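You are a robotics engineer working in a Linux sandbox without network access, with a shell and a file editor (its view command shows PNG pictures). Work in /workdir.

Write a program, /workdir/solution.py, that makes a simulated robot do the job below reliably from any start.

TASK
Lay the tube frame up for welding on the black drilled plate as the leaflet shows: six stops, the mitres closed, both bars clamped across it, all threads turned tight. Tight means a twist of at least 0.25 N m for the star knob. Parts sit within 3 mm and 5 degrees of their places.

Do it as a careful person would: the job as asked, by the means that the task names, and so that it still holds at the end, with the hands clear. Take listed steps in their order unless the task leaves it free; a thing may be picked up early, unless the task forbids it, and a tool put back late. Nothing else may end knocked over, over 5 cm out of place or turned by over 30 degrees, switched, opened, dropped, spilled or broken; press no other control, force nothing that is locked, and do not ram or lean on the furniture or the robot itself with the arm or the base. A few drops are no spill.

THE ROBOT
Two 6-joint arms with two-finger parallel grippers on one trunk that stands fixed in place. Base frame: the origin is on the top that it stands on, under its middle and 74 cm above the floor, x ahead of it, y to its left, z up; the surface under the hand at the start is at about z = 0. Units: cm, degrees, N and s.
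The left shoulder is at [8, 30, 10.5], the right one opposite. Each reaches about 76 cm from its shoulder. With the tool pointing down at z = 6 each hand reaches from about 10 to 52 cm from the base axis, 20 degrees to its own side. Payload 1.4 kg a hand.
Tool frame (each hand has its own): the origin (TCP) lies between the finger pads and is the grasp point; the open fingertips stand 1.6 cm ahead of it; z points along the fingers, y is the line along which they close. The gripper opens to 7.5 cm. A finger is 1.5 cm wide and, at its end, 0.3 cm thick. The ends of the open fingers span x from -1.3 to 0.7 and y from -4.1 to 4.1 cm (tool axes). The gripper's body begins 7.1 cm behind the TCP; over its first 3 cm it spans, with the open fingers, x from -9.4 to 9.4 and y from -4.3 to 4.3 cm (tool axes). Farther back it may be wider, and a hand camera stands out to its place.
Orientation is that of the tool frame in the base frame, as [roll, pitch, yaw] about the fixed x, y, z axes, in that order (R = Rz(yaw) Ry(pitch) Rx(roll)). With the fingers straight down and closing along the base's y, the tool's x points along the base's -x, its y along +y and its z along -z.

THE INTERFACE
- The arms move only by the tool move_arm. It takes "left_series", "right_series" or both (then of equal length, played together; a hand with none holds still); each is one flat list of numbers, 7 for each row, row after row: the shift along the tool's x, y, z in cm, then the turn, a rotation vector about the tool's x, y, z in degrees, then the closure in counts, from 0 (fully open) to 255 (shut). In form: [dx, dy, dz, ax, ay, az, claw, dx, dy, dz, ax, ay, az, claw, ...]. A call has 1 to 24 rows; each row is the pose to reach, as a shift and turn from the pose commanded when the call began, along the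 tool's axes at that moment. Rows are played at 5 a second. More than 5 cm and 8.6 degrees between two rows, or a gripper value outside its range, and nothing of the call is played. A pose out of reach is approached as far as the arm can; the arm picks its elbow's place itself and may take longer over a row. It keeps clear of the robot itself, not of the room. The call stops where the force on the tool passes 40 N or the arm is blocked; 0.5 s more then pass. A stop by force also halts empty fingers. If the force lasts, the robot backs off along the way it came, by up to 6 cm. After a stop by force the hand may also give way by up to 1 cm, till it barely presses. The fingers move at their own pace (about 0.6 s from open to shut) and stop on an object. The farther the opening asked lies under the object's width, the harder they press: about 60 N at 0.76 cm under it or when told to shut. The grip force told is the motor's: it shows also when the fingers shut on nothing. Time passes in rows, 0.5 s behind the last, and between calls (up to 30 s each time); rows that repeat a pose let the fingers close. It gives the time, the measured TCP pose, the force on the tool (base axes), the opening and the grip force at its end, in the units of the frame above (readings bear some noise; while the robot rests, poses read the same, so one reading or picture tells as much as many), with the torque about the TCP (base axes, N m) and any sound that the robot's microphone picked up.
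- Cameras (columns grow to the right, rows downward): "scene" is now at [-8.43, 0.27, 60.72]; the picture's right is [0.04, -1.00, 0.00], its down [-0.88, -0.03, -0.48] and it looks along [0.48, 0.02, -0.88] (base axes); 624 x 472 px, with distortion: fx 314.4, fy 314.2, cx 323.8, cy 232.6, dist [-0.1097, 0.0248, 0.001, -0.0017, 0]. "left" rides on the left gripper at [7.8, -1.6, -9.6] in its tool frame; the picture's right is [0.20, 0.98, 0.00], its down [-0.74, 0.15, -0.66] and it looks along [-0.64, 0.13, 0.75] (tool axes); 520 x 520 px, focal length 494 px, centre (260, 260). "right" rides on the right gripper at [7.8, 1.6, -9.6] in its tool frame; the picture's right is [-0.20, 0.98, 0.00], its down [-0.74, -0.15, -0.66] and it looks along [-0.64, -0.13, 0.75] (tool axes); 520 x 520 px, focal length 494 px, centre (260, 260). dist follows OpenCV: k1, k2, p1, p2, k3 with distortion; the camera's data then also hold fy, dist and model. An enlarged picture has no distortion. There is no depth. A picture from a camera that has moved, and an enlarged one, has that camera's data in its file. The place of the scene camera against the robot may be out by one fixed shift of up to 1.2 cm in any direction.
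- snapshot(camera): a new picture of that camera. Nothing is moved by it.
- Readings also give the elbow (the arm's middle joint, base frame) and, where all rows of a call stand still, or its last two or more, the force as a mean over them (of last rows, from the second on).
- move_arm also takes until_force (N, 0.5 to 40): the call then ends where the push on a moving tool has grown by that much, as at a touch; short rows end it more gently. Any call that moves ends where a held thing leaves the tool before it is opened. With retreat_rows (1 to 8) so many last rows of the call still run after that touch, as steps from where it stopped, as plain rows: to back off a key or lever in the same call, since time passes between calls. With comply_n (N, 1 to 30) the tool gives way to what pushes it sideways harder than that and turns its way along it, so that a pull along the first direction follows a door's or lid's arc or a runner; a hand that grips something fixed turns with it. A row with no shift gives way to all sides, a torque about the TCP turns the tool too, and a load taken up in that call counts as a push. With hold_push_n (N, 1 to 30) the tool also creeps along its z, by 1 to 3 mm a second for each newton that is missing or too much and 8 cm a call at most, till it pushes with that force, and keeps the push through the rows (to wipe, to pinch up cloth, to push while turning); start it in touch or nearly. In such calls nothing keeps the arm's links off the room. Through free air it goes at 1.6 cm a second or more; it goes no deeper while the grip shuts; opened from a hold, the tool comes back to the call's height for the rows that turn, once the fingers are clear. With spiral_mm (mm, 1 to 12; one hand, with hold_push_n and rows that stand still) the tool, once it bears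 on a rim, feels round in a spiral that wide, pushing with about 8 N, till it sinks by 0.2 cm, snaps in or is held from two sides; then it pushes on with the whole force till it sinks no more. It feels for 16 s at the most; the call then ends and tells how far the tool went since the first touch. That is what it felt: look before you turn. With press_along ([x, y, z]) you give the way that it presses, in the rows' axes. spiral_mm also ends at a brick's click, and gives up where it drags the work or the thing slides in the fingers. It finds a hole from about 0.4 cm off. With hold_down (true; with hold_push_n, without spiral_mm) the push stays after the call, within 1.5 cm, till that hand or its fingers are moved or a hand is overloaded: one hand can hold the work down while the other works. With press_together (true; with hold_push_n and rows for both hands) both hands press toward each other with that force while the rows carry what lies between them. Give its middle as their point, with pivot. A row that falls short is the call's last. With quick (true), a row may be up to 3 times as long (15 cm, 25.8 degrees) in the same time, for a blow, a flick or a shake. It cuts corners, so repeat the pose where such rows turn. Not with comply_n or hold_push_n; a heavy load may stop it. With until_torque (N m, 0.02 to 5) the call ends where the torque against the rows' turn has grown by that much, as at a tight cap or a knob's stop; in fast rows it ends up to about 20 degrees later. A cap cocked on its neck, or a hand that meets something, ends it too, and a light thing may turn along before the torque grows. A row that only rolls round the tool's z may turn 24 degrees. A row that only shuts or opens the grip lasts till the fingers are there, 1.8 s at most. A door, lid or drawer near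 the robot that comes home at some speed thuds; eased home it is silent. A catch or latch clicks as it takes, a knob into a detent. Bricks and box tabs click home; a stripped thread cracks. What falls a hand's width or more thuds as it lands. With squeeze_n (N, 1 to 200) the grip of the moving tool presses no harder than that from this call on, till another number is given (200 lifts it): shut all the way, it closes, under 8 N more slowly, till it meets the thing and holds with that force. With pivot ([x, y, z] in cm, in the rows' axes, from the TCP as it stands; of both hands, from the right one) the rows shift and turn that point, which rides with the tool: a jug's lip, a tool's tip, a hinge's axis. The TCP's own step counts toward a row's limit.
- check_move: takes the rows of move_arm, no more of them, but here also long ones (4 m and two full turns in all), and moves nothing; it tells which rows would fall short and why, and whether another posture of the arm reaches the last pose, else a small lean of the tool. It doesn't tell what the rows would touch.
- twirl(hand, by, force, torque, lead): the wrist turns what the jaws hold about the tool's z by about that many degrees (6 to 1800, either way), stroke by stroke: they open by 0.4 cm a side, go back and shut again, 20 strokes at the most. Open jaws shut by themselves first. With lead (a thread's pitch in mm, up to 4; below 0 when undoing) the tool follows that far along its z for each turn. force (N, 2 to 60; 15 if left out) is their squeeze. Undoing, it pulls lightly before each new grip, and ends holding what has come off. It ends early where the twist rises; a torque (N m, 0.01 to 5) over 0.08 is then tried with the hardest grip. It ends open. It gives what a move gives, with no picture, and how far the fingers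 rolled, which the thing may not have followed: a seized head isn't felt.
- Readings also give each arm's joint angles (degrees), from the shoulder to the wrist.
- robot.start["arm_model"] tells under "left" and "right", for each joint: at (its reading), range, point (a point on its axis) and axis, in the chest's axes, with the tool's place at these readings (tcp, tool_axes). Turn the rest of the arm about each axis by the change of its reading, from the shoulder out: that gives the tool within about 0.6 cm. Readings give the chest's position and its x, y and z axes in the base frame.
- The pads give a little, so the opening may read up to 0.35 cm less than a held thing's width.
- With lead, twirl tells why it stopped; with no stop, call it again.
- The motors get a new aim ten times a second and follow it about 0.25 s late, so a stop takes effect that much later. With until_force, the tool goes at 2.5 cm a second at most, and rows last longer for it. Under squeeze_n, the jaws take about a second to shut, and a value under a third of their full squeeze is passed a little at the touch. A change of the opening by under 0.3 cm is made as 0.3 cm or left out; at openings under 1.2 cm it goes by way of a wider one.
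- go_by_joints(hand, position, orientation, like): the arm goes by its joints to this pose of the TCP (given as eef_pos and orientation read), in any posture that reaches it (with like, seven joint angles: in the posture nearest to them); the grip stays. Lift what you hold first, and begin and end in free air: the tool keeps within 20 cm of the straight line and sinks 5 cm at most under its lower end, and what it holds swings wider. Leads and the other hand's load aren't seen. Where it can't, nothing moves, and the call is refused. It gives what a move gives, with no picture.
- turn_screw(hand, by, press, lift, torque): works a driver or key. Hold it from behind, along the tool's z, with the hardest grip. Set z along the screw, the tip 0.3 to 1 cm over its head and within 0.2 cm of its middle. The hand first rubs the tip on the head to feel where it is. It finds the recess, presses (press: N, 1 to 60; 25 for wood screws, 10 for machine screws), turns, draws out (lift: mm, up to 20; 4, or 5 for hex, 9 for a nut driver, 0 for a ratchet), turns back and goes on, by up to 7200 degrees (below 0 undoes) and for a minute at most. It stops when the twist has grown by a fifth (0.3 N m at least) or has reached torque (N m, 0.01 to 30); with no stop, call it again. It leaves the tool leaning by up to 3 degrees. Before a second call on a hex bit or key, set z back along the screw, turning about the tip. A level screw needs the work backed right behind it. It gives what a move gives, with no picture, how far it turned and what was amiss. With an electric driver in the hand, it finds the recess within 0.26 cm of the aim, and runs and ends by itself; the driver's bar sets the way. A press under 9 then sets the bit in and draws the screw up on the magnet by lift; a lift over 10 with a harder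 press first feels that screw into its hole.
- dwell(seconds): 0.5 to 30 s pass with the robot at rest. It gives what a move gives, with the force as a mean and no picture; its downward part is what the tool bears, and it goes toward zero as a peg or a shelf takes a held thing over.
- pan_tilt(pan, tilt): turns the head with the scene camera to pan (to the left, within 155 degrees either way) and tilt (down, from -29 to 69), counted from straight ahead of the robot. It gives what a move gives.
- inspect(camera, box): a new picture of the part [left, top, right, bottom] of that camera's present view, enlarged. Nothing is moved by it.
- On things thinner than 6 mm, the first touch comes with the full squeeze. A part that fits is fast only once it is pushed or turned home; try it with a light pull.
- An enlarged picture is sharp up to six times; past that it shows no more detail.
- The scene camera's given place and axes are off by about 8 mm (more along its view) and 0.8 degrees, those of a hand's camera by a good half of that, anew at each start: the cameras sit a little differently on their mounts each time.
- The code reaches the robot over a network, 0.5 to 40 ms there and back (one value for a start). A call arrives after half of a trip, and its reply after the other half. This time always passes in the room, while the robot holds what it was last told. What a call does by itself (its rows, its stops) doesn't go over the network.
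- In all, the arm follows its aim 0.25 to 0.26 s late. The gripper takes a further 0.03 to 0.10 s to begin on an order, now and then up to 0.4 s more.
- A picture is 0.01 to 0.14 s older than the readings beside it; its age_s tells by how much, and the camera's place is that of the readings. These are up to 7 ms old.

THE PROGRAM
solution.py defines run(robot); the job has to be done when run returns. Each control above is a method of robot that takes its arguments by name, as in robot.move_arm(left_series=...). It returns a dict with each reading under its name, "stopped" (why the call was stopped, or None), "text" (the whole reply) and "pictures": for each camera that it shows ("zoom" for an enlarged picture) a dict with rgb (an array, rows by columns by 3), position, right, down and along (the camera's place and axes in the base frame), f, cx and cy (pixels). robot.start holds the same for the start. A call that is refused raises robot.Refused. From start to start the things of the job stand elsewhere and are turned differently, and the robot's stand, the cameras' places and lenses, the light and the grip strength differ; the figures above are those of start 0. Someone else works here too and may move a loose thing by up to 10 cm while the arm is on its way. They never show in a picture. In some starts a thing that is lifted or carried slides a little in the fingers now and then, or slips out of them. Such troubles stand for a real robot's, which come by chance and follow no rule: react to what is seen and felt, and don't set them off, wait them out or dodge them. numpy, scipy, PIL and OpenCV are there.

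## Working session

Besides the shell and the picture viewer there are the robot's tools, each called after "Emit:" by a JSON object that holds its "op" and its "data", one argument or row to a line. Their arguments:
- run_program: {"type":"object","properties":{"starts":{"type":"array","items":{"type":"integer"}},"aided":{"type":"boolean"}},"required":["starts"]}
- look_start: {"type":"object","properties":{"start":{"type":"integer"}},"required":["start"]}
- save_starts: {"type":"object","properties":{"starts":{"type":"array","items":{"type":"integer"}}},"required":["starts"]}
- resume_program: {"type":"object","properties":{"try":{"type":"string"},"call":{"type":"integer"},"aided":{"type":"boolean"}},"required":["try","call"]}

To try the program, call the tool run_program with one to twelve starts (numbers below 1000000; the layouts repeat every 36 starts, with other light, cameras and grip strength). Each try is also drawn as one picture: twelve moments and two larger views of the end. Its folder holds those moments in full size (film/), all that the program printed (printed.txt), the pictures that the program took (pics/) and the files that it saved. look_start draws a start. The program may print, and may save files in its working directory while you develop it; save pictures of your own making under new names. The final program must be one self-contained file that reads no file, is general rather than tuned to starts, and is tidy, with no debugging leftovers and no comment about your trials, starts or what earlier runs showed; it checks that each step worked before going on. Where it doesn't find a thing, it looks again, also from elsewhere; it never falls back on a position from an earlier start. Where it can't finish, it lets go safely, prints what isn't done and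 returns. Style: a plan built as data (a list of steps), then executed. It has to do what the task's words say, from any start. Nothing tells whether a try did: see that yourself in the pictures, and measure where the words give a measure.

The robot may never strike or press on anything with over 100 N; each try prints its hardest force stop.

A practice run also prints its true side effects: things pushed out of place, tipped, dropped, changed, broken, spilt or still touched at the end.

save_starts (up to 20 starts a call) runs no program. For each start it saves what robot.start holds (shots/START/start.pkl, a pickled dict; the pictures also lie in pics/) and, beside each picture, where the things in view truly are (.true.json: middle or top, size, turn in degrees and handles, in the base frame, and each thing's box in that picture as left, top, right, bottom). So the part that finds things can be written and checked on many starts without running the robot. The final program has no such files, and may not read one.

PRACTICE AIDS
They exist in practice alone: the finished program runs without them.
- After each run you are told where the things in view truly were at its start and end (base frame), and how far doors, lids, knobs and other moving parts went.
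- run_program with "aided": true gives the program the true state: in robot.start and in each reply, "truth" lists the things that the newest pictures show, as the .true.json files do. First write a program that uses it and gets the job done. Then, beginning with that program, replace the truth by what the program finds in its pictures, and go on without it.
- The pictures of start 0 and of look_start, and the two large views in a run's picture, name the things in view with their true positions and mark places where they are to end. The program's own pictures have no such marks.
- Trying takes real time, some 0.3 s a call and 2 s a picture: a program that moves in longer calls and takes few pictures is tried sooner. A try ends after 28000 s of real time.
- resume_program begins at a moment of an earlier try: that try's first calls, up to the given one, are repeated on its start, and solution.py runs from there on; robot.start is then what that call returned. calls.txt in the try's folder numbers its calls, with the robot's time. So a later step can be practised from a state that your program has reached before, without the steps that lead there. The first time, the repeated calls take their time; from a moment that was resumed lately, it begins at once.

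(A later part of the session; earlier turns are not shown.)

```bash
cd /workdir/dev; cat parts/g_room* ; cat parts/c_plate*
```

```text
# ---------------------------------------------------------------- the bench

TABLE = np.array([[0, 0, 1.0, 0]])
CLUTTER = np.array([[0, 0, 1.0, -5.5]])
WALL = np.array([[-1.0, 0, 0, 42]])
NEXT_TABLES = [solid(slab((-32, 60), (75 * sign, 200 * sign), (-5, 30))) for sign in (-1, 1)]
WIDE_DOUBT = np.array([2.0, 2.0, 1.5, 3.0, 3.0, 3.0])
FINE_DOUBT = np.array([0.3, 0.3, 0.3, 0.5, 0.5, 0.5])
SEARCH_GRID = level_grid(ZONE_LOW, ZONE_HIGH, 0.5, 1 / 1.5).reshape(-1, 3)
SEARCH_GRID[on_plate(SEARCH_GRID), 2] += PLATE_TOP


class Head:
    """The scene camera; fix takes its told poses into the plate's frame."""

    def __init__(self, robot):
        self.robot = robot
        self.wide = View(robot.start["pictures"]["scene"])
        self.fix = inverse(rough_plate(self.wide)[0])

    def enlarged(self, box):
        view = View(self.robot.inspect(camera="scene", box=[int(edge) for edge in box])["pictures"]["zoom"])
        view.frame = self.fix @ view.told
        return view

    def zoom(self, point, reach):
        """An enlarged picture of what lies within reach of a point."""
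        self.wide.frame = self.fix @ self.wide.told
        size = np.array([self.wide.width, self.wide.height])
        half = size / 2 * np.clip(2.2 * reach * self.wide.scale_at(point) / self.wide.height, 1 / 6, 1)
        middle = np.clip(self.wide.project(point), half, size - half)
        return self.enlarged([*middle - half, *middle + half])

    def panorama(self):
        width, height = self.wide.width, self.wide.height
        tiles = [self.enlarged([left, top, left + width // 3, top + height // 3])
                 for top in np.linspace(0.06, 0.66, 3) * height for left in np.linspace(0, width * 2 // 3, 4)]
        view = stitch(self.wide, tiles, 3)
        view.frame = self.fix @ view.told
        return view

    def register(self, view, doubt):
        if fit_holes(view, PLATE_TOP * Z, doubt) < 8:
            return False
        self.fix = view.frame @ inverse(view.told)
        return True


class Bench:
    """What is known of the work place, all in the plate's frame."""

    def __init__(self, robot):
        self.robot = robot
        self.head = Head(robot)
        self.loose, self.placed, self.tight = [], {}, set()
        self.failures, self.phantoms, self.carry = [], [], None
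        self.dice = np.random.default_rng(0)
        view = self.head.panorama()
        if not self.head.register(view, WIDE_DOUBT):
            raise Setback("the drilled plate is not to be seen")
        self.base = base_from(view)
        self.arms = {side: Arm(robot, side, self.base) for side in SIDES}
        self.arms["left"].other, self.arms["right"].other = self.arms["right"], self.arms["left"]
        self.fixtures = plate_solids() + stand_solids(self.base) + [find_leaflet(view)]
        self.take_stock(view)

    def parts(self):
        return self.loose + list(self.placed.values())

    def solids(self, without=()):
        return self.fixtures + [planes for part in self.parts() if part not in without for planes in part.solids]

    def arm_solids(self, without=None):
        return [planes for arm in self.arms.values() if arm is not without for planes in arm.solids()]

    def parked_solids(self, without=None):
        return [planes for arm in self.arms.values() if arm is not without for planes in arm.solids(arm.parked)]

    def tall_solids(self, arm):
        """The leaflet, the head's stand, what may stand on the next tables, and the other arm when it is parked."""
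        return self.fixtures[:-4:-1] + NEXT_TABLES + self.parked_solids(arm)

    def screens(self, without=None):
        """What hides parts that lie loose; nothing is looked for behind the table's edge."""
        return self.fixtures + self.arm_solids(without) + [moved(solid(slab((-60, -4.5), (-120, 120), (-1, 6))), self.base)]

    def empty_holes(self):
        return HOLES[distance_to([planes for part in self.parts() for planes in part.solids], HOLES + 0.3 * Z) > 0.7]

    def missing(self):
        """How many parts of each kind are not accounted for."""
        known = self.parts() + ([self.carry.part] if self.carry else [])
        counts = {kind: count - sum(part.kind is kind for part in known) for kind, count in (KIT | {BLOCK: 1}).items()}
        return {kind: count for kind, count in counts.items() if count > 0}

    def enrol(self, parts):
        """Adds the surest of these parts to the loose ones, as far as any are missing and there is room for them.

        A beam whose two ends have been seen also takes the place of one that showed only one.
        """
        for part in sorted(parts, key=lambda part: 0.25 * any(alike(part, other) for other in self.phantoms) - part.merit):
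            if distance_to(self.screens(), part.middle) < 0 or any(overlap(part, other) or overlap(other, part) for other in self.parts()):
                continue
            unsure = [other for other in self.loose if other.kind is part.kind and other.ends < 0.8 < min(part.ends, part.support)]
            if unsure and part.kind not in self.missing():
                self.loose.remove(min(unsure, key=lambda other: other.merit))
            if part.kind in self.missing():
                self.loose.append(part)

    def take_stock(self, view):
        """Brings the list of loose parts up to date with a wide view."""
        view.screens = self.screens()
        hidden = [part for part in self.loose if judge(Part(part.kind, part.frame), [view]).seen < 0.5
                  and part not in self.phantoms]
        self.loose, self.unseen = [], ~view.shows(SEARCH_GRID)
        for kinds in ((BLOCK, BAR), (LONG_TUBE, SHORT_TUBE, PIN, KNOB)):
            view.screens = self.screens() + [planes for part in self.parts() for planes in part.solids]
            found = find_parts(view, [kind for kind in kinds if kind in self.missing()], self.parts())
            self.enrol(found + [part for part in hidden if part.kind in kinds])
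        trace("stock", [(part.kind.name[:6], *apply(inverse(self.base), part.middle).round(1).tolist(), round(part.tilt), round(float(part.merit), 2)) for part in self.loose],
              {kind.name: count for kind, count in self.missing().items()})

    def travel(self, arm, goal, without=()):
        """Takes an arm to a posture, round all that is known and well over what may lie unseen."""
        solids = self.solids(without) + self.arm_solids(arm) + [TABLE, CLUTTER, WALL, *NEXT_TABLES]
        margin = 2.0 if len(arm.sightings) > 3 else 4.5
        for share, count in ((1, 60), (0.7, 150), (0.4, 400)):
            way = arm.find_way(goal, solids, share * margin, count)
            for posture in way:
                arm.swing(posture)
            if way:
                return
        raise Setback(f"no free way for the {arm.side} arm")

    def use(self, arm):
        """Parks every arm but this one."""
        for other in self.arms.values():
            if other is not arm and not other.is_parked:
                self.travel(other, other.parked)

    def sight_plate(self, arm, doubt=FINE_DOUBT, without=()):
        """A picture from the hand whose camera is found from the holes; it also tells of the arm's errors."""
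        view = arm.look(self.solids(without))
        anchor = view.on_level(np.array([view.width * 0.5, view.height * 0.6]), PLATE_TOP)
        anchor[:2] = np.clip(anchor[:2], -PLATE_HALF, PLATE_HALF)
        expected = view.frame
        view.holes = fit_holes(view, anchor, doubt, self.empty_holes(), doubt is WIDE_DOUBT)
        if view.holes >= (4 if doubt is WIDE_DOUBT else 2):
            arm.learn(view, anchor)
        else:
            view.frame = expected
        return view

    def vantages(self, arm, aims, distance):
        """Free postures from which the hand's camera looks at one or another of these points."""
        shares = self.dice.uniform(-1, 1, (6000, 4))
        aims = self.dice.choice(aims, len(shares))
        tools = hinge(2, heading(aims - apply(self.base, arm_foot(arm.side))) + 105 * shares[:, 0]) \
            @ hinge(1, -12 - 30 * shares[:, 1]) @ hinge(0, 25 * shares[:, 2]) @ pose(rotation=FINGERS_DOWN)
        sight = tools[:, :3, :3] @ (-0.5, 0, 0.87)
        tools[:, :3, 3] = aims - sight * (distance + 7 * shares[:, 3:]) - tools[:, :3, :3] @ (7.8, 0, -9.6)
        postures = arm.joints_at(tools)
        postures = postures[(joint_room(postures) > 3) & (sight[:, 2] < -0.45)][:400]
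        return postures[arm.clearances(postures, self.solids() + [CLUTTER, WALL, *NEXT_TABLES]).min(1) > 4.5]

    def shown_from(self, arm, posture, points):
        """Which of the points the hand's camera would have well in view."""
        camera = arm.camera_at(posture, 0, NO_LOAD, arm.errors)
        right, down, along = apply(inverse(camera), points).T
        shown = (np.abs(right) < 0.43 * along) & (np.abs(down + 0.1 * along) < 0.33 * along) & (along < 55)
        column = moved(solid(LINK_SLABS[0]), arm.true_links(posture)[0])
        shown[shown] = ~screened(self.fixtures + [column], points[shown], camera[:3, 3], 0)
        return shown

    def search(self, kinds):
        """Looks for missing parts from the hands, first where the head cannot see."""
        free = distance_to(self.screens(), SEARCH_GRID + Z) > 0.7
        points, unseen = SEARCH_GRID[free], self.unseen[free]
        beside = on_plate(points, 4) & ~on_plate(points)
        weights = 1.0 + 10 * unseen + 60 * beside * (unseen + 0.1)
        options = [(arm, posture, self.shown_from(arm, posture, points)) for arm in self.arms.values()
                   for aims, distance in ((points, 34), (points[beside], 28)) for posture in self.vantages(arm, aims, distance)[:120]]
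        glimpsed = []
        for _ in range(16):
            wanted = [kind for kind in self.missing() if kind in kinds]
            arm, posture, shown = max(options, key=lambda option: weights[option[2]].sum() * (1 if option[0].is_parked else 1.5))
            if not wanted or weights[shown].sum() < 30:
                break
            weights[shown] *= 0.05
            self.use(arm)
            self.travel(arm, posture)
            view = arm.look(self.screens(arm) + self.solids() + arm.solids()[5:7])
            found = [part for part in find_parts(view, wanted, self.parts()) if part.seen > 0.25 and part.merit > 0.55]
            self.enrol([part for part in found if part.merit > 0.72 or any(alike(part, other) for other in glimpsed)])
            glimpsed += found
            trace("search", arm.side, view.on_level(view.centre, 0), [(p.kind.name, p.middle.round(1).tolist(), round(float(p.merit), 2)) for p in found], {kind.name: count for kind, count in self.missing().items()})
        self.enrol(glimpsed)

    def calibrate(self, arm):
        """Looks at the plate from the postures that tell most about the arm's errors."""
        self.use(arm)
        postures = self.vantages(arm, level_grid((-7, -12), (7, 12), PLATE_TOP, 1).reshape(-1, 3), 27)
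        cameras = arm.camera_at(postures, 0, NO_LOAD, arm.errors)
        slopes = np.stack([step_of(inverse(cameras) @ arm.camera_at(postures, 0, NO_LOAD, arm.errors + 1e-3 * axis))
                           for axis in np.eye(len(arm.errors))], 2) / 1e-3 / np.repeat([0.04, 0.1], 3)[:, None]
        gains, unused = np.swapaxes(slopes, 1, 2) @ slopes, np.ones(len(postures), bool)
        for _ in range(min(16, len(postures))):
            choice = np.where(unused, np.linalg.slogdet(arm.certainty + gains)[1], -np.inf).argmax()
            unused[choice] = False
            self.travel(arm, postures[choice])
            self.sight_plate(arm, WIDE_DOUBT)
            if len(arm.sightings) >= 9 and np.sort(arm.misfits)[7] < 8:
                return
        raise Setback(f"the {arm.side} hand's camera does not find the plate")

# ---------------------------------------------------------------- the plate
# Plate frame: origin on the table under the plate's middle, y along its long side.

PLATE_TOP = 4.5
PLATE_HALF = np.array([12.5, 17.5])
STUD_TOP = 9.5
PITCH = 5.0
HOLE_RADIUS = 0.8
STUDS = [(0.0, -5.0), (0.0, 5.0)]
HOLES = np.array([(PITCH * i, PITCH * j, PLATE_TOP) for i in range(-2, 3) for j in range(-3, 4)
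                  if (PITCH * i, PITCH * j) not in STUDS])


def rough_plate(view):
    """Pose of the plate in the view's frame, from the grid of dark holes, and how well it shows."""
    density, low = 3.0, np.array([5.0, -75.0])
    pixels = view.project(level_grid(low, (65, 75), PLATE_TOP, density))
    shade = np.log(sample(view.grey, pixels) + 6)
    inner = cv2.filter2D(shade, -1, disc(0.5 * density) / disc(0.5 * density).sum())
    around = [np.roll(inner, np.round(step[:2]).astype(int), (0, 1)) for step in ring(1.6 * density, 0, 8)]
    holes = np.clip(np.sort(around, 0)[1] - inner, 0, 0.6) * view.holds(pixels)
    holes = cv2.GaussianBlur(holes.astype(np.float32), (0, 0), 1.0)
    best = (0.0, None)
    for yaw in np.arange(-24, 24.1, 1.0):
        steps = np.round(apply(flat_pose(0, 0, 0, yaw), HOLES)[:, :2] * density).astype(int)
        votes = sum(np.roll(holes, -step, (0, 1)) for step in steps) / len(steps)
        cell = np.unravel_index(votes.argmax(), votes.shape)
        if votes[cell] > best[0]:
            best = (float(votes[cell]), flat_pose(*(low + np.array(cell) / density), 0, yaw))
    return best[1], best[0]


def dark_spots(view):
    """Middles of the round black spots that could be holes; the view's frame is the plate's."""
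    size = int(min(view.scale_at(view.on_level(np.array([view.width / 2, view.height * 0.2]), PLATE_TOP)), 45) * 2.2) | 1
    smooth = cv2.GaussianBlur(view.grey, (0, 0), max(0.6, size / 60))
    ground = cv2.morphologyEx(smooth, cv2.MORPH_CLOSE, np.ones((size, size), np.uint8))
    spots = []
    for share in (0.3, 0.45, 0.6):
        mask = (smooth < share * np.minimum(ground, 110)).astype(np.uint8)
        for outline in cv2.findContours(mask, cv2.RETR_LIST, cv2.CHAIN_APPROX_NONE)[0]:
            outline = outline[:, 0].astype(float)
            if len(outline) < 10 or not view.holds(outline, 1).all():
                continue
            flat = view.on_level(outline, PLATE_TOP)[:, :2].astype(np.float32)
            middle, sides, _ = cv2.fitEllipse(flat * 100)
            sides = np.array(sides) / 100
            fill = cv2.contourArea(flat) / (np.pi / 4 * sides.prod() + 1e-9)
            if 1.0 < sides.min() and sides.max() < 2.3 and sides.max() < 1.5 * sides.min() and abs(fill - 1) < 0.08:
                pixel = view.project(np.append(np.array(middle) / 100, PLATE_TOP))
                if all(norm(pixel - other) > 5 for other in spots):
                    spots.append(pixel)
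    return np.array(spots).reshape(-1, 2)


def match_holes(view, anchor, spread, empty):
    """Camera pose that lays the hole grid on the dark spots; it turns about the anchor point."""
    spots = dark_spots(view)
    if len(spots) < 3:
        return None
    pivot, first = pose(anchor), view.frame

    def camera(step):
        return pivot @ nudge(step) @ inverse(pivot) @ first

    seen = view.on_level(spots, PLATE_TOP)
    ground = np.median(sample(view.colour, view.project((seen[:, None] + ring(1.5, 0, 6)).reshape(-1, 3))), 0)
    order = np.argsort(np.linalg.norm(seen - anchor, axis=1))
    starts = [np.zeros(3)]
    for point in seen[order[:3]]:
        starts += [hole - point for hole in empty if norm(hole - point) < 1.5 + 3 * spread[0]]
    best = (0.0, None)
    for shift in starts:
        step = np.append(shift, (0, 0, 0))
        for count, gate in ((3, 1.6), (5, 1.4), (8, 1.0), (40, 0.7), (40, 0.3)):
            view.frame = camera(step)
            apart = np.linalg.norm(view.on_level(spots[order[:count]], PLATE_TOP)[:, None] - empty, axis=2)
            close = apart.min(1) < gate
            pixels, holes = spots[order[:count]][close], empty[apart.argmin(1)][close]
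            if len(holes):
                step, _ = solve(lambda s: (view.project(holes, camera(s)) - pixels).ravel(), step, spread, 4 * gate, 4)
        expected = view.project(empty, camera(step))
        bright = view.holds(expected) & (sample(view.colour, expected)[:, 0] > 1.4 * ground[0])
        score = len(holes) - bright.sum() - 0.1 * ((step / spread) ** 2).sum()
        if len(holes) >= 3 and score > best[0]:
            best = (score, camera(step))
    view.frame = first
    return best[1]


def fit_holes(view, anchor, spread, empty=HOLES, rough=True):
    """Moves the view's camera so that the rims of the holes fit; gives the count of holes that bear it out."""
    first, pivot = view.frame, pose(anchor)
    matched = match_holes(view, anchor, spread, empty) if rough else first
    if matched is None:
        return 0
    change = inverse(pivot) @ matched @ inverse(first) @ pivot
    step = np.append(change[:3, 3], turn_vector(change))

    def camera(s):
        return pivot @ nudge(s) @ inverse(pivot) @ first

    rim = ring(HOLE_RADIUS, 0, 20)
    points = (empty[:, None] + rim).reshape(-1, 3)
    ahead = (empty[:, None] + rim + 0.01 * np.cross(Z, rim)).reshape(-1, 3)
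    middles = np.repeat(empty, len(rim), 0)
    facing = -unit(points - matched[:3, 3])[:, 2] > 0.3
    step = np.append(step, 0.0)
    for reach, scale in ((5, 1.5), (3, 0.6), (2, 0.4)):
        frame = camera(step[:6])
        pixels = view.project(points, frame)
        normals = normals_of(pixels, view.project(ahead, frame), view.project(middles, frame))
        offset, found = find_edges(view.grey, pixels, normals, reach, 1, 2.0)
        dark, light = (sample(view.grey, pixels + normals * (offset[:, None] + d)) for d in (-2.5, 2.5))
        found &= view.holds(pixels, reach + 3) & facing & (dark < 0.6 * light)
        found &= np.repeat(found.reshape(len(empty), -1).mean(1) > 0.45, len(rim))
        if found.sum() < 30:
            return 0
        target, normal, used = (pixels + normals * offset[:, None])[found], normals[found], points[found]

        def residual(s):
            return ((view.project(used, camera(s[:6])) - target) * normal).sum(1) + s[6]

        step, view.certainty = solve(residual, step, np.append(spread, 0.5), scale)
    good = np.zeros(len(points), bool)
    good[found] = np.abs(residual(step)) < 0.9
    view.frame, view.misfit = camera(step[:6]), float(np.median(np.abs(residual(step))))
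    view.bias = step[6]
    return int((good.reshape(len(empty), -1).mean(1) > 0.5).sum())
```

```bash
cd /workdir/dev; cat parts/h_grips*
```

```text
# ---------------------------------------------------------------- choosing grips

HOVER = 4.8
PICK_GAPS = (1.4, 0.85, 0.55, 0.35)
RELEASE_GAP = 0.4
RELAY_COST = 30.0
DRAG_COST = 50.0
STOP_HEIGHT = 3.2
DIP = 5.0
WINDING_STEP = 7.2
TUBE_TOP = PLATE_TOP + 2.5
BAR_TOP = TUBE_TOP + 1.4
SLOTS = {
    PIN: [flat_pose(x, y, PLATE_TOP - PIN_SHANK, 0) for x, y in ((-10, -10), (-10, 10), (10, -10), (10, 10), (0, -15), (0, 15))],
    LONG_TUBE: [flat_pose(7.45 * sign, 0, PLATE_TOP, 90 * sign) for sign in (-1, 1)],
    SHORT_TUBE: [flat_pose(0, 12.45 * sign, PLATE_TOP, 90 + 90 * sign) for sign in (-1, 1)],
    BAR: [flat_pose(*stud, TUBE_TOP, 0) for stud in STUDS],
    KNOB: [flat_pose(*stud, BAR_TOP, 0) for stud in STUDS],
}


class Handling:
    """The ways to hold a kind of part: tool poses in its frame with their costs, and the turns that leave it the same."""

    def __init__(self, width, entry, spins, styles, skews=(4, 8)):
        self.width, self.entry, self.skews = width, entry, skews
        self.spins = hinge(2, np.arange(spins) * 360 / spins)
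        self.grips, self.costs = (np.array(column) for column in zip(*styles))


def tip_drop(lean):
    """How far the lowest corner of a leaning finger lies under the TCP."""
    lean = math.radians(lean)
    return FINGER_TIP * math.cos(lean) + max(0.7 * math.sin(lean), -0.5 * math.sin(lean))


def beam_styles(kind, offsets, yaws):
    return [(tool_pose((offset, 0, clear + tip_drop(lean)), yaw, lean), (lean / 25) ** 2 + (offset / 2.4) ** 2 + 2 * clear)
            for offset in offsets for yaw in yaws for lean in (-25, -12, 0, 10, 20, 30, 40) for clear in (0.3, 0.4 * kind.size[2])]


def round_styles(leans, lows):
    return [(tool_pose((0, 0, low + tip_drop(lean)), 0, lean), (lean / 25) ** 2 + 2 * (lean < -20) + 1.5 * (low - lows[0]))
            for lean in leans for low in lows]


def lying_styles():
    """Grips with the fingertips, which keep off the table beside a lying pin: across its head, or by its two ends."""
    styles = [(hinge(0, side, PIN.middle) @ tool_pose(0.85 * Z, 0), 6.0) for side in (-90, 90)]
    for lean in (-118, -110, -100, -90, -75, -60, -52, -46, -42, 58, 63, 70, 80, 90, 105, 120, 132):
        slant = lean - math.copysign(90, lean)
        back = (tip_drop(slant) - 0.9) / math.cos(math.radians(slant))
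        styles += [(tool_pose(level * Z, 0, lean) @ pose(-back * Z), cost) for level, cost in ((4.0, 5.0), (2.5, 10.0))]
    return styles


HANDLING = {
    PIN: Handling(2.4, 2.8, 24, round_styles((-40, -25, -12, 0, 12, 25, 33, 40, 50, 60), (2.6, 3.4, 4.2)) + lying_styles(),
                  skews=(12, 24, 33)),
    LONG_TUBE: Handling(2.5, 3.8, 1, beam_styles(LONG_TUBE, (-9, -6, -4, -2, 0, 2, 4, 6, 9), (0, 180))),
    SHORT_TUBE: Handling(2.5, 3.8, 1, beam_styles(SHORT_TUBE, (-4.2, -3.6, -3, 0, 3, 3.6, 4.2), (0, 180))),
    BAR: Handling(2.6, 3.0, 2, beam_styles(BAR, (-6.5, -4, -2, 0, 2, 4, 6.5), (0,))),
    KNOB: Handling(3.9, 1.6, 24, round_styles((-25, -12, 0, 12, 25, 33, 40), (0.7, 1.5))),
}


def span(kind, grips):
    """The width between the pads, for tool poses in the part's frame."""
    return np.where(np.abs(grips[..., 2, 1]) > 0.7, kind.size[2], HANDLING[kind].width)


@dataclass
class Reach:
    """For each style of grip, how an arm best holds a part in one place: the cost, the tool pose and the opening."""
    cost: np.ndarray
    tool: np.ndarray
    opening: np.ndarray


@dataclass
class Carry:
    cost: float
    arm: Arm
    part: Part
    style: int
    grasp: np.ndarray
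    opening: float
    slot: np.ndarray
    release: np.ndarray
    number: int = None
    setbacks: int = 0


@dataclass
class Drag:
    cost: float
    arm: Arm
    part: Part
    grasp: np.ndarray
    opening: float
    route: np.ndarray


def way_out(tools):
    """The direction nearest to straight up in which the open fingers slide off a part."""
    across = tools[..., :3, 1]
    return unit(Z - across * across[..., 2:])


def raised(tools, height):
    tools = tools.copy()
    tools[..., :3, 3] += height * way_out(tools)
    return tools


def over_table(tools):
    """Whether the fingertips, the rails and the camera all keep over the table."""
    corners = np.array([(0.7, 0, FINGER_TIP), (-0.5, 0, FINGER_TIP), (-9.4, 0, -4.3), (9.6, 0, -9.2)])
    return (carried(tools, corners)[..., 2].min(-1) > 0.1) & (np.abs(tools[..., 2, 1]) < 0.62)


def strain(arm, tools, straight):
    """Cost of the postures for these poses, from which the hand must rise straight by so much and then to a hover."""
    room = joint_room(arm.joints_at(tools)) - 2
    able = room > 0
    if able.any():
        room[able] = np.minimum(room[able], joint_room(arm.joints_at(raised(tools[able], straight))) - 1)
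        room[able] *= joint_room(arm.joints_near(raised(tools[able], HOVER + 0.5))) > 0
    return np.where(room > 0, 12 / (np.abs(room) + 3), np.inf)


def winding_path(arm, tool, axis):
    """Postures in which the hand turns clockwise from a pose about an upright axis, half a turn at most.

    Far out it leans a little, to leave the wrist room.
    """
    tools = pose(axis) @ hinge(2, np.arange(25) * -WINDING_STEP) @ pose(-axis) @ tool
    path = arm.joints_near(tools, 3.0, np.arange(0.5, 5.1, 0.5))
    return path[np.minimum.accumulate(joint_room(path)) > 2]


def finger_room(opening, solids, tools):
    """The room that the hand has to spare in these poses, among solids and over the table."""
    skin = hand_skin(opening, 0.45)
    points = carried(tools, skin)
    extra = 0.5 * (skin[:, 2] < -4)
    return np.minimum((distance_to(solids, points) - extra).min(1), (points[..., 2] - extra).min(1) * 2) - 0.15


def crowding(bench, arm, tools, opening):
    """Cost of how near the arm comes to tall things and to itself, in these poses and over them."""
    far = np.min([arm.clearances(arm.joints_near(raised(tools, height)), bench.tall_solids(arm), opening)
                  for height in (0, HOVER)], 0)
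    least = far.min(1)
    return np.where((far[:, 0] > 0.2) & (least > -1.2), 5 * ramp(least, 4, 1) + 12 * ramp(least, 1.5, -1.2), np.inf)


def misgivings(bench, tools):
    """Cost of how near these poses are to ones that have not worked out."""
    apart = [((step_of(inverse(failed) @ tools) / np.repeat([1.5, 15], 3)) ** 2).sum(-1) for failed in bench.failures]
    return sum(6 * np.exp(-square / 2) + 10 * np.exp(-square * 8) for square in apart)


def reach_for(bench, arm, kind, frame, gaps, without=(), styles=True, skew=0.0):
    """How the arm can hold a part that lies in this frame, with one of these gaps beside each finger.

    With skew the hand leans sideways by so many degrees, and tips the part as it shuts.
    """
    handling = HANDLING[kind]
    tools = frame @ handling.spins @ nudge_about(pose(1.6 * kind.middle), skew * np.eye(6)[3]) @ handling.grips[:, None]
    widths = np.broadcast_to(span(kind, handling.grips)[:, None] + abs(skew) / 20, tools.shape[:2])
    cost, opening = np.full(widths.shape, np.inf), np.zeros(widths.shape)
    able = np.reshape(styles, (-1, 1)) & over_table(tools)
    cost[able] = strain(arm, tools[able], handling.entry if on_plate(frame[:3, 3]) else 1.5) + 10 * tools[able][:, 2, 1] ** 2
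    for width in np.unique(widths[np.isfinite(cost)]):
        able = np.isfinite(cost) & (widths == width)
        near = [planes for planes in bench.solids(without) if distance_to([planes], apply(frame, kind.skin)).min() < 15]
        spaces = np.minimum(gaps, (FULL_OPENING - width) / 2)
        rooms = np.array([in_batches(partial(finger_room, width + 2 * space, near), tools[able], 25) for space in spaces])
        costs = np.where(rooms > 0, 0.5 / (np.abs(rooms) + 0.05) + 1.5 / spaces[:, None], np.inf)
        cost[able] += costs.min(0) + 4 * abs(skew) / max(handling.skews)
        opening[able] = width + 2 * spaces[costs.argmin(0)]
    able = np.isfinite(cost)
    if able.any():
        cost[able] += crowding(bench, arm, tools[able], np.median(opening[able])) + misgivings(bench, tools[able])
    if on_plate(frame[:3, 3]):
        holes = carried(inverse(tools @ camera_seat(arm.side)), bench.empty_holes())
        slopes = holes[..., :2] / np.abs(holes[..., 2:])
        cost += 6 / (1 + ((np.abs(slopes[..., 0]) < 0.45) & (np.abs(slopes[..., 1] - 0.13) < 0.33)).sum(-1))
    if kind is KNOB and frame[2, 3] > TUBE_TOP:
        steps = np.array([len(winding_path(arm, tool, frame[:3, 3])) for tool in raised(tools[able], 0.6)])
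        cost[able] += np.where(steps > 10, (25 - steps) / 2, np.inf)
    best = np.arange(len(cost)), cost.argmin(1)
    return Reach(cost[best], tools[best], opening[best])


def pick_reach(bench, arm, part):
    """A part that is in hand already can only be held as it is; one in a tight spot or far out may be taken askew."""
    carry, handling = bench.carry, HANDLING[part.kind]
    count = len(handling.grips)
    if carry and carry.part is part:
        cost = np.where((np.arange(count) == carry.style) & (arm is carry.arm), 0.0, np.inf)
        return Reach(cost, np.tile(carry.grasp, (count, 1, 1)), np.full(count, carry.opening))
    reach = reach_for(bench, arm, part.kind, part.frame, PICK_GAPS, [part])
    if part.tilt < 45 and not on_plate(part.middle) and reach.cost.min() > 9:
        for skew in np.outer((-1, 1), handling.skews).ravel():
            other = reach_for(bench, arm, part.kind, part.frame, PICK_GAPS, [part], -handling.grips[:, 2, 2] > 0.8, skew)
            better = other.cost < reach.cost
            for mine, theirs in zip(vars(reach).values(), vars(other).values()):
                mine[better] = theirs[better]
    return reach


def place_reach(bench, arm, kind, slot, parts, styles=True):
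    """Parts that lie in the slot already are no obstacles.

    A knob goes onto its stud from an upright hand, a beam from one whose camera looks down on it.
    """
    gone = [part for part in parts if overlap(part, Part(kind, slot))]
    if kind is not PIN and on_plate(slot[:3, 3]):
        upright, forward_lean = -HANDLING[kind].grips[:, 2, 2], -HANDLING[kind].grips[:, 2, 0]
        styles = styles & (upright > 0.999 if kind is KNOB else forward_lean < 0.4)
    return reach_for(bench, arm, kind, slot, (RELEASE_GAP,), gone, styles)


def carry_of(arm, part, pick, place):
    cost = pick.cost + place.cost + HANDLING[part.kind].costs
    style = cost.argmin()
    slot = place.tool[style] @ inverse(HANDLING[part.kind].grips[style])
    return Carry(cost[style], arm, part, style, pick.tool[style], pick.opening[style], slot, place.tool[style])


def spare_holes(bench):
    return [pose(hole - PIN_SHANK * Z) for hole in bench.empty_holes() if all(norm((hole - slot[:3, 3])[:2]) > 1 for slot in SLOTS[PIN])]


def spots_for(bench, part, shunned):
    """Frames in which a part may be put by for a new grip: on the free table, and for a pin in a spare hole."""
    kind = part.kind
    yaws = np.arange(0, 180 if kind is BAR else 1 if kind is KNOB else 360, 20.0)
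    rest = hinge(1, 90, (-2.7, 0, 1.2)) if kind is PIN else np.eye(4)
    places = apply(bench.base, level_grid((6, -56), (56, 57), 0, 1 / 3).reshape(-1, 3))
    solids = bench.solids([part]) + bench.parked_solids() + [planes - (0, 0, 0, 5) for planes in shunned]
    places = places[(distance_to(solids, places) > 4) & (np.abs(places[:, 1]) < 48)]
    frames = np.array([pose(place) for place in places])[:, None] @ hinge(2, yaws) @ rest
    frames = frames.reshape(-1, 4, 4)
    spine = np.outer(np.linspace(-0.5, 0.5, 9), kind.size * (X if kind.oblong else Z)) + kind.middle
    room = distance_to(solids, carried(frames, spine)).min(1) - kind.size[1] / 2
    frames, costs = frames[room > 1.5], 6 / room[room > 1.5] + 6 * (kind is PIN)
    if kind is PIN and not shunned and not (bench.carry and bench.carry.setbacks > 3):
        frames, costs = np.concatenate([frames, spare_holes(bench)]), np.append(costs, np.zeros(len(spare_holes(bench))))
    return frames, costs + misgivings(bench, frames)


def rough_costs(arm, kind, frames, style_costs):
    """What it costs at best to reach each of the frames with one of the cheapest styles, things around aside."""
    handling = HANDLING[kind]
    spins = handling.spins[::max(1, len(handling.spins) // 8)]
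    costs, tries = np.full(len(frames), np.inf), np.zeros(len(frames))
    for style in np.argsort(style_costs)[:np.isfinite(style_costs).sum()]:
        tools = frames[:, None] @ spins @ handling.grips[style]
        able = over_table(tools) & (np.abs(tools[..., 2, 1]) < 0.1) & (tries < 10)[:, None]
        cost = np.full(able.shape, np.inf)
        cost[able] = strain(arm, tools[able], 1.5)
        costs, tries = np.minimum(costs, cost.min(1) + style_costs[style]), tries + able.any(1)
    return costs


def remoteness(frames):
    """Stands in for the cost of getting a part into a slot from frames in which no grip will do it."""
    return 60 + np.linalg.norm(frames[..., :2, 3] - (-20, 0), axis=-1) / 2


def plan_relay(bench, part, picks, places, limit=np.inf, shunned=()):
    """A carry to a spot, well off the shunned solids, from which the rest of the part's way costs less than limit."""
    kind, own = part.kind, HANDLING[part.kind].costs
    ends = {arm: own + np.min([place.cost for (other, _), place in places.items() if other is arm], 0) for arm in picks}
    if kind is PIN and part.tilt > 45:
        for arm, hole in product(picks, spare_holes(bench)[::2]):
            ends[arm] = np.minimum(ends[arm], own + 15 + place_reach(bench, arm, kind, hole, [part], own > 4.5).cost)
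    frames, costs = spots_for(bench, part, shunned)
    there = np.min([rough_costs(arm, kind, frames, pick.cost + own) for arm, pick in picks.items()], 0)
    onward = np.min([remoteness(frames), *(rough_costs(arm, kind, frames, ends[arm]) for arm in picks)], 0)
    rough = np.where(onward < limit, costs + there + onward, np.inf)
    options = []
    for spot in np.argsort(rough)[:30]:
        if np.isinf(rough[spot]) or sum(carry.cost < 60 for carry in options) >= 3:
            break
        carry = min((carry_of(arm, part, pick, place_reach(bench, arm, kind, frames[spot], [part], np.isfinite(pick.cost)))
                     for arm, pick in picks.items()), key=lambda carry: carry.cost)
        if np.isfinite(carry.cost):
            rest = min(remoteness(frames[spot]),
                       *((reach_for(bench, arm, kind, frames[spot], PICK_GAPS, [part]).cost + ends[arm]).min() for arm in picks))
            carry.cost += costs[spot] + rest
            options += [carry] * bool(rest < limit)
    return min(options, key=lambda carry: carry.cost, default=None)


def open_slots(bench, kind):
    return {number: slot for number, slot in enumerate(SLOTS[kind]) if (kind, number) not in bench.placed}


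def picks_of(bench, part):
    return {arm: pick_reach(bench, arm, part) for arm in bench.arms.values()}


def places_of(bench, kind, parts):
    return {(arm, number): place_reach(bench, arm, kind, slot, parts)
            for arm in bench.arms.values() for number, slot in open_slots(bench, kind).items()}


def plan_carry(bench, kind):
    """The next carry of a part of this kind: into an open slot where one grip does it, else to a spot between, if any."""
    if bench.carry and bench.carry.part.kind is not kind:
        return plan_aside(bench, bench.carry.part, kind)
    parts = [bench.carry.part] if bench.carry else [part for part in bench.loose if part.kind is kind]
    numbers = [number for number, slot in open_slots(bench, kind).items()
               if bench.carry or not any(overlap(Part(kind, slot), other) for other in bench.loose if other.kind is not kind)]
    places = places_of(bench, kind, parts)
    picks = {part: picks_of(bench, part) for part in parts}
    direct = [[min((carry_of(arm, part, pick, places[arm, number]) for arm, pick in picks[part].items()), key=lambda carry: carry.cost)
               for number in numbers] for part in parts]
    for carry in (carry for row in direct for carry in row):
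        blocked = any(overlap(other, Part(kind, carry.slot)) for other in bench.loose if other is not carry.part)
        if blocked or bench.carry and bench.carry.setbacks >= 2:
            carry.cost = np.inf
    costs = np.array([[min(carry.cost, RELAY_COST) for carry in row] for row in direct]).reshape(len(parts), len(numbers))
    for row, column in sorted(zip(*linear_sum_assignment(costs)), key=lambda pair: costs[pair]):
        part, carry = parts[row], direct[row][column]
        if min(pick.cost.min() for pick in picks[part].values()) > DRAG_COST:
            continue
        carry.number = numbers[column]
        limit = min(carry.cost - 8, np.inf if bench.carry else remoteness(part.frame) - 2)
        relay = plan_relay(bench, part, picks[part], places, limit) if carry.cost >= RELAY_COST else None
        if relay and relay.cost < carry.cost + 10:
            return relay
        if np.isfinite(carry.cost):
            return carry
    return None


def claimed(bench, kind):
    """The solids of the loose parts of a kind, and of its open slots."""
    parts = [part for part in bench.loose if part.kind is kind] + [Part(kind, slot) for slot in open_slots(bench, kind).values()]
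    return [planes for part in parts for planes in part.solids]


def plan_aside(bench, part, kind):
    """A carry that takes a part out of the way of another kind."""
    return plan_relay(bench, part, picks_of(bench, part), places_of(bench, part.kind, [part]), shunned=claimed(bench, kind))


def plan_clearing(bench, kind):
    """A carry that takes away the nearest of the parts that hem in those of this kind, if any."""
    gaps = {part: distance_to(claimed(bench, kind), apply(part.frame, part.kind.skin)).min()
            for part in bench.loose if part.kind in KIT and part.kind is not kind and not bench.carry}
    carries = (plan_aside(bench, part, kind) for part in sorted(gaps, key=gaps.get) if gaps[part] < 4.5)
    return next(filter(None, carries), None)


def plan_drags(bench, arm, part):
    """Pinches anywhere on a part, however askew, with motions round the arm's foot that drag it into the open."""
    kind, others = part.kind, bench.solids([part])
    skin, axis = apply(part.frame, kind.skin), part.frame[:3, 0 if kind.oblong else 2]
    spots = part.middle + np.outer((-0.3, 0, 0.3), axis) * kind.size.max()
    spots[:, 2] = np.maximum(spots[:, 2] - 1.2, skin[:, 2].min() + 0.4)
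    tools = np.array([tool_pose(spot, yaw, lean) @ pose(-FINGER_TIP * Z)
                      for spot in spots for yaw in range(0, 360, 10) for lean in (-20, -8, 0, 20, 40)])
    costs = strain(arm, tools, 1.5) + misgivings(bench, tools) + 10 * np.abs(tools[:, :3, 1] @ axis)
    tools, costs = tools[np.isfinite(costs)], costs[np.isfinite(costs)]
    feet = {side: apply(bench.base, arm_foot(side)) for side in SIDES}
    foot, outward, shares = feet[arm.side], (part.middle - feet[arm.side]) * (1, 1, 0), np.linspace(0.2, 1, 5)
    routes = np.array([[pose(foot + 0.3 * Z) @ hinge(2, math.degrees(arc * share / norm(outward))) @ pose(unit(outward) * out * share ** 3 - foot)
                        for share in shares] for arc in (-12, -8, -4, 0, 4, 8, 12) for out in (-6, 0, 5, 8) if arc or out])
    rooms = distance_to(others, carried(routes, skin)).min(2)
    radii = np.linalg.norm(carried(routes[:, -1], part.middle[None]) - list(feet.values()), axis=2).min(1)
    tolls = np.where(rooms.min(1) > 0.1, 8 / np.maximum(rooms[:, -1], 0.1) + 3 * np.abs(radii - np.clip(radii, 18, 42)), np.inf)
    for opening in (4.2, 5.4, 6.6) * bool(len(tools)):
        room = in_batches(partial(finger_room, opening, others + part.solids), tools, 25)
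        totals = costs + crowding(bench, arm, tools, opening) + np.where(room > -0.1, 0.5 / (np.abs(room + 0.1) + 0.1), np.inf)
        for best, route in product(np.argsort(totals)[:3], np.argsort(tolls)[:6]):
            poses = routes[route] @ tools[best]
            if finger_room(opening - 2, others, poses).min() > -0.1:
                cost = totals[best] + tolls[route] + strain(arm, poses, 1.5).max()
                yield Drag(cost, arm, part, tools[best], opening, routes[route])
```

```bash
cd /workdir/dev; sed -n 1,280p parts/i_skills*
```

```text
# ---------------------------------------------------------------- picking up


def motion(kind, old, new):
    """The least motion that takes a part from one frame to another; a round part keeps its spin, a bar either end."""
    if kind is BAR and old[:3, 0] @ new[:3, 0] < 0:
        new = new @ hinge(2, 180)
    if kind.oblong:
        return new @ inverse(old)
    return pose(new[:3, 3], turn_onto(old[:3, 2], new[:3, 2])) @ pose(-old[:3, 3])


def hover(bench, arm, tool, heights, back=0.0):
    """Travels to the first of these heights over a pose where the arm has room; back draws the hand away from it too."""
    aways = [way_out(tool) - share * back * tool[:3, 2] * (1, 1, 0) * (tool[2, 0] < 0) for share in (1, 0)]
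    postures = arm.joints_near(np.array([shifted(tool, height * away) for away in aways for height in heights]))
    postures = postures[joint_room(postures) > 0]
    if not len(postures):
        raise Setback(f"the {arm.side} hand cannot get over its aim")
    bench.travel(arm, postures[np.minimum(arm.clearances(postures, bench.tall_solids(arm)).min(1), 1.5).argmax()])


def rise(arm, height, stride=1.0):
    """Lifts the hand straight off, as far toward that height as the arm reaches."""
    tool = arm.tool
    goals = np.array([shifted(tool, way_out(tool) * height * share) for share in np.linspace(1, 0.1, 10)])
    arm.slide(goals[(joint_room(arm.joints_near(goals)) > 0).argmax()], stride)


def refit(part, views, window=0.0):
    """A resting part fitted anew from near where it is believed to be."""
    trial = slide_part(part, views[0], window) if window else part
    tip = 4.0 if 3 < part.tilt < 85 else 0.2
    spin = 0.1 if part.kind is PIN and part.tilt < 60 else 3 if part.kind.oblong else 10
    return fit_part(trial, views, (0.4, 0.4, 0.08, tip, tip, spin), pose(trial.middle))


def refind(bench, arm, part):
    """Looks at a loose part from the hand and gives the motion by which its place has been put right."""
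    view = arm.look(bench.solids([part]))
    trials = [refit(trial, [view], window) for trial in spins_of(part) for window in (0.0, 0.7, 1.5)]
    found = max(trials, key=lambda trial: trial.support + 0.15 * (trial.colour + trial.ends) - 0.05 * norm(trial.middle - part.middle))
    trace("refind", found, view, found.frame[:3, 3] - part.frame[:3, 3])
    if found.seen < 0.15:
        return np.eye(4)
    other = sized(found, view)
    if other.kind is not part.kind and part in bench.loose:
        bench.loose.remove(part)
        bench.enrol([other])
        raise Barred(f"what was taken for a {part.kind.name} is a {other.kind.name}")
    if found.support + 0.2 * found.colour < 0.68 or norm(found.middle - part.middle) > 1.5:
        bench.phantoms.append(part)
        raise Setback(f"a {part.kind.name} is not where it was")
    change, part.frame = motion(part.kind, part.frame, found.frame), found.frame
    return change


def centred(part, tool):
    """The part in the tool's frame, once the shut pads have squared it."""
    frame = inverse(tool) @ part.frame
    across = frame[:3, 2] if abs(frame[1, 2]) > 0.7 else frame[:3, 1] if part.kind.oblong else Y - frame[:3, 2] * frame[1, 2]
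    frame = pose(rotation=turn_onto(across * np.sign(across[1]), Y)) @ frame
    return Part(part.kind, shifted(frame, -Y * apply(frame, part.kind.middle)[1]))


def width_of(held):
    return float(span(held.kind, inverse(held.frame)))


def holds(arm, held):
    return -0.6 < arm.opening - width_of(held) < 0.35


def check_grip(arm, held):
    if not holds(arm, held):
        raise Setback(f"the {arm.side} hand does not hold the {held.kind.name}")


def get_round(bench, move):
    """Brings the open fingers round the part of a carry or a drag, whose grasp is put right on the way."""
    arm, part, grasp = move.arm, move.part, move.grasp
    bench.use(arm)
    arm.set_fingers(move.opening)
    bench.failures.append(grasp)
    hover(bench, arm, grasp, (7, 6, HOVER), back=1.0)
    grasp = refind(bench, arm, part) @ grasp
    bench.failures[-1] = grasp
    if not arm.allows(arm.joints_near(np.array([raised(grasp, height) for height in (HOVER - 0.7, 2, 0)]))):
        raise Barred(f"the {arm.side} hand would meet the robot at the {part.kind.name}")
    hover(bench, arm, grasp, (HOVER, HOVER - 0.7))
    up = way_out(grasp)
    top = apply(part.frame, part.kind.skin)
    top = top[np.linalg.norm((top - grasp[:3, 3])[:, :2], axis=1) < 4]
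    entry = min(((top - grasp[:3, 3]) @ up).max() + FINGER_TIP + 0.3, HOVER - RUN_UP)
    for _ in range(3):
        arm.stroke(shifted(grasp, entry * up), up, [grasp])
        grasp = refind(bench, arm, part) @ grasp
        across = grasp[:3, 1]
        miss = (arm.tool - grasp)[:3, 3] @ np.column_stack([np.cross(across, up), across, up])
        trace("miss", miss)
        if (np.abs(miss) < (0.6 if part.kind.oblong else 0.3, 0.25, 0.35)).all():
            break
        if miss[2] < 0.5:
            arm.take_up(grasp)
        rise(arm, entry)
    else:
        raise Setback(f"the fingers do not get round the {part.kind.name}")
    move.grasp = grasp


def grip(bench, carry):
    """Takes hold of a part where it lies."""
    arm, part = carry.arm, carry.part
    get_round(bench, carry)
    held = centred(part, arm.tool)
    arm.set_fingers(0.0, 5)
    trace("grip", arm.opening, arm.reply[arm.side + "_grasp_force"])
    check_grip(arm, held)
    arm.held, bench.carry = held, carry
    bench.loose = [other for other in bench.loose if other is not part]
    bench.placed = {key: other for key, other in bench.placed.items() if other is not part}
    bench.failures.pop()


def drag_out(bench, kind):
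    """Drags a part of this kind that no proper grip gets at to where one may."""
    drag = min((drag for part in bench.loose if part.kind is kind and not bench.carry for arm in bench.arms.values()
                for drag in plan_drags(bench, arm, part)), key=lambda drag: drag.cost, default=None)
    if not drag or np.isinf(drag.cost):
        raise Setback(f"no {kind.name} is found that can be brought to its place")
    trace("drag", drag.cost, drag.arm.side, drag.grasp[:3, 3], (drag.route[-1] @ drag.grasp)[:3, 3], drag.opening, drag.arm.joints_at(drag.grasp).round())
    get_round(bench, drag)
    drag.arm.set_fingers(0.0, 5)
    trace("pinch", drag.arm.opening)
    drag.arm.follow(drag.arm.line([drag.arm.tool, *drag.route @ drag.grasp], 0.6))
    drag.arm.set_fingers(drag.opening)
    rise(drag.arm, 6.0)


def head_views(bench, part):
    """Enlarged scene pictures of a part: one, or one of either end of a long tube."""
    length = part.kind.size[0]
    spans = [(sign * (length / 2 - 3), 7) for sign in (-1, 1)] if length > 20 else [(0, max(5, length / 2 + 1.5))]
    views = [bench.head.zoom(apply(part.frame, part.kind.middle + offset * X), reach) for offset, reach in spans]
    for view in views:
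        view.screens = bench.solids([part]) + bench.arm_solids()
    return views


def between_ends(part, views):
    """A beam shifted along itself to where the head sees its ends, if it does."""
    trials = [Part(part.kind, part.frame @ pose(X * shift)) for shift in (0, -0.9, 0.9)]
    found = max((fit_part(trial, views, (0.4, 0.05, 0.05, 0.1, 0.2, 0.2), trial.frame, (0.45, 0.3, 0.15, 0.08)) for trial in trials),
                key=lambda trial: trial.support + trial.ends)
    shift = (inverse(part.frame) @ found.frame)[0, 3] if found.ends > 0.6 else 0.0
    return Part(part.kind, part.frame @ pose(X * shift), found.support, ends=found.ends)


def beam_in_hand(part, tool, view, others):
    """A held beam as the hand's view and the head's show it; it may have slid or swung between the pads."""
    pivot = pose(tool[:3, 3], part.frame[:3, :3])

    def fitted(trial, reaches):
        trial = fit_part(trial, [view], (0.12, 0.06, 0.25, 0.6, 4, 0.6), pivot, reaches)
        return trial, between_ends(trial, others)

    part = between_ends(part, others)
    near, far = fitted(part, (0.15, 0.08))
    if near.support < 0.8:
        swung = [Part(part.kind, nudge_about(pivot, np.array([0, 0, drop, 0, swing, 0])) @ part.frame)
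                 for drop in (0.5, 0, -0.5, -1) for swing in range(-40, 41, 5)]
        swung = sorted((fit_part(trial, [view], (0.3, 0.06, 0.25, 0.6, 4, 0.6), pivot) for trial in swung), key=lambda trial: -trial.support)
        best = max((fitted(trial, (0.15, 0.08)) for trial in swung[:6]), key=lambda pair: pair[0].support + pair[1].support)
        if best[0].support + best[1].support > near.support + far.support + 0.12:
            near, far = best
    trace("ends", far, *others, far.ends)
    return Part(part.kind, far.frame, near.support)


def round_in_hand(part, tool, view):
    """A held pin or knob as the hand's view shows it; seen end on, a slight swing between the pads does not show."""
    part = Part(part.kind, tool @ centred(part, tool).frame)
    end_on = angle_between(part.frame[:3, 2], view.frame[:3, 3] - part.middle) < 22
    spread = (0.25, 0.06, 0.25, 0.6, 0.3 if end_on else 4, 8 if part.kind is KNOB else 0.6)
    found = max((fit_part(trial, [view], spread, tool) for trial in spins_of(part)), key=lambda trial: trial.merit)
    if found.support < (0.65 if end_on else 0.8):
        swung = [Part(part.kind, nudge_about(tool, np.array([0, 0, drop, 0, swing, 0])) @ part.frame)
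                 for drop in (-0.5, 0.5, 1.5) for swing in range(-50, 51, 10)]
        swung = [Part(part.kind, tool @ centred(slide_part(trial, view, 1.5, view.frame[:3, 2]), tool).frame) for trial in swung]
        found = max([found] + [fit_part(trial, [view], spread, tool) for trial in swung],
                    key=lambda trial: trial.merit + 0.08 * (trial is found))
    return found


def inspect_load(bench, arm, view):
    """Finds anew how the part sits in the fingers; gives it as it hangs in the room."""
    check_grip(arm, arm.held)
    tool = view.frame @ inverse(arm.camera) @ arm.tool
    part = Part(arm.held.kind, tool @ arm.held.frame)
    found = beam_in_hand(part, tool, view, head_views(bench, part)) if part.kind.oblong else round_in_hand(part, tool, view)
    trace("load", found, view, step_of(inverse(tool) @ found.frame @ inverse(arm.held.frame)))
    if found.support > 0.55:
        arm.held = Part(part.kind, inverse(tool) @ found.frame)
    return Part(part.kind, tool @ arm.held.frame)


# ---------------------------------------------------------------- putting down


def aim_at(bench, arm, slot):
    """Looks at the plate and the held part, and gives the tool pose that has the part in the slot."""
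    view = bench.sight_plate(arm)
    trace("holes", view.holes, step_of(inverse(arm.camera) @ view.frame))
    part = inspect_load(bench, arm, view)
    return motion(part.kind, part.frame, slot) @ arm.tool


def height_over(arm, goal):
    return arm.tool[2, 3] - goal[2, 3]


def off(slot, along=0.0, inward=0.0, height=0.0, dip=0.0):
    """The motion that takes a part out of its slot by so much, its +x end dipped by so many degrees."""
    return nudge_about(slot, np.array([along, inward, height, 0, dip, 0]))


def approach(bench, arm, slot, route):
    """Takes the held part along a route of offsets from its slot, once its aim holds at the first of them."""
    goal = aim_at(bench, arm, slot)
    up = (route[0] - route[1]) @ slot[:, 3]
    up = up[:3] / up[2]
    for _ in range(3):
        arm.stroke(route[0] @ goal, up)
        arm.take_up(route[0] @ goal)
        goal = aim_at(bench, arm, slot)
        miss = (arm.tool - route[0] @ goal)[:3, 3]
        trace("aim", miss, arm.trim)
        if norm(miss * (1, 1, 0.6)) < 0.2:
            break
    arm.stroke(route[0] @ goal, up, [offset @ goal for offset in route[1:]], 0.25)
    trace("enter", (arm.tool - route[-1] @ goal)[:3, 3], arm.reply[arm.side + "_force"])
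    return goal


def circle(arm, middle, radii):
    """Goes once round a pose, level, at radii that grow from the first to the second."""
    steps = ring(1, 0, 12) * np.linspace(*radii, 12)[:, None]
    arm.follow(arm.joints_at(np.array([shifted(middle, step) for step in steps])))


def press(arm, goal, way, most):
    """Pushes ever harder toward a pose, till the tool is there or the push has grown to most."""
    for force in np.arange(0, most + 0.1, 0.3):
        arm.push = force * way
        arm.follow(arm.joints_at(goal[None]))
        trace("push", force, (arm.tool - goal)[:3, 3], step_of(inverse(goal) @ arm.tool)[3:])
        if (arm.tool - goal)[:3, 3] @ way > -0.03:
            break


def touch_down(arm, goal):
    """Lowers the held part till it bears on what is under it, with a wiggle where it binds."""
    for _ in range(3):
        arm.slide(shifted(goal, -0.3 * Z), 0.4)
        trace("down", (arm.tool - goal)[:3, 3], arm.reply[arm.side + "_force"])
        if height_over(arm, goal) < 0.35:
            return
        circle(arm, shifted(goal, -0.7 * Z), (0.3, 0.5))
    raise Setback(f"the {arm.held.kind.name} sticks on its way down")


def feel_in(bench, arm, slot, level):
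    """Lowers the held part into or onto a round mate that it meets at that height, spiralling on the rim if need be."""
    for attempt in range(4):
        inside = off(slot, height=level - 1.2)
        goal = approach(bench, arm, slot, [off(slot, height=level + 0.4), inside])
        rim = min(height_over(arm, goal), level + 0.2)
        radii = np.linspace(0.1, 0.7 + 0.1 * attempt, 7)
```

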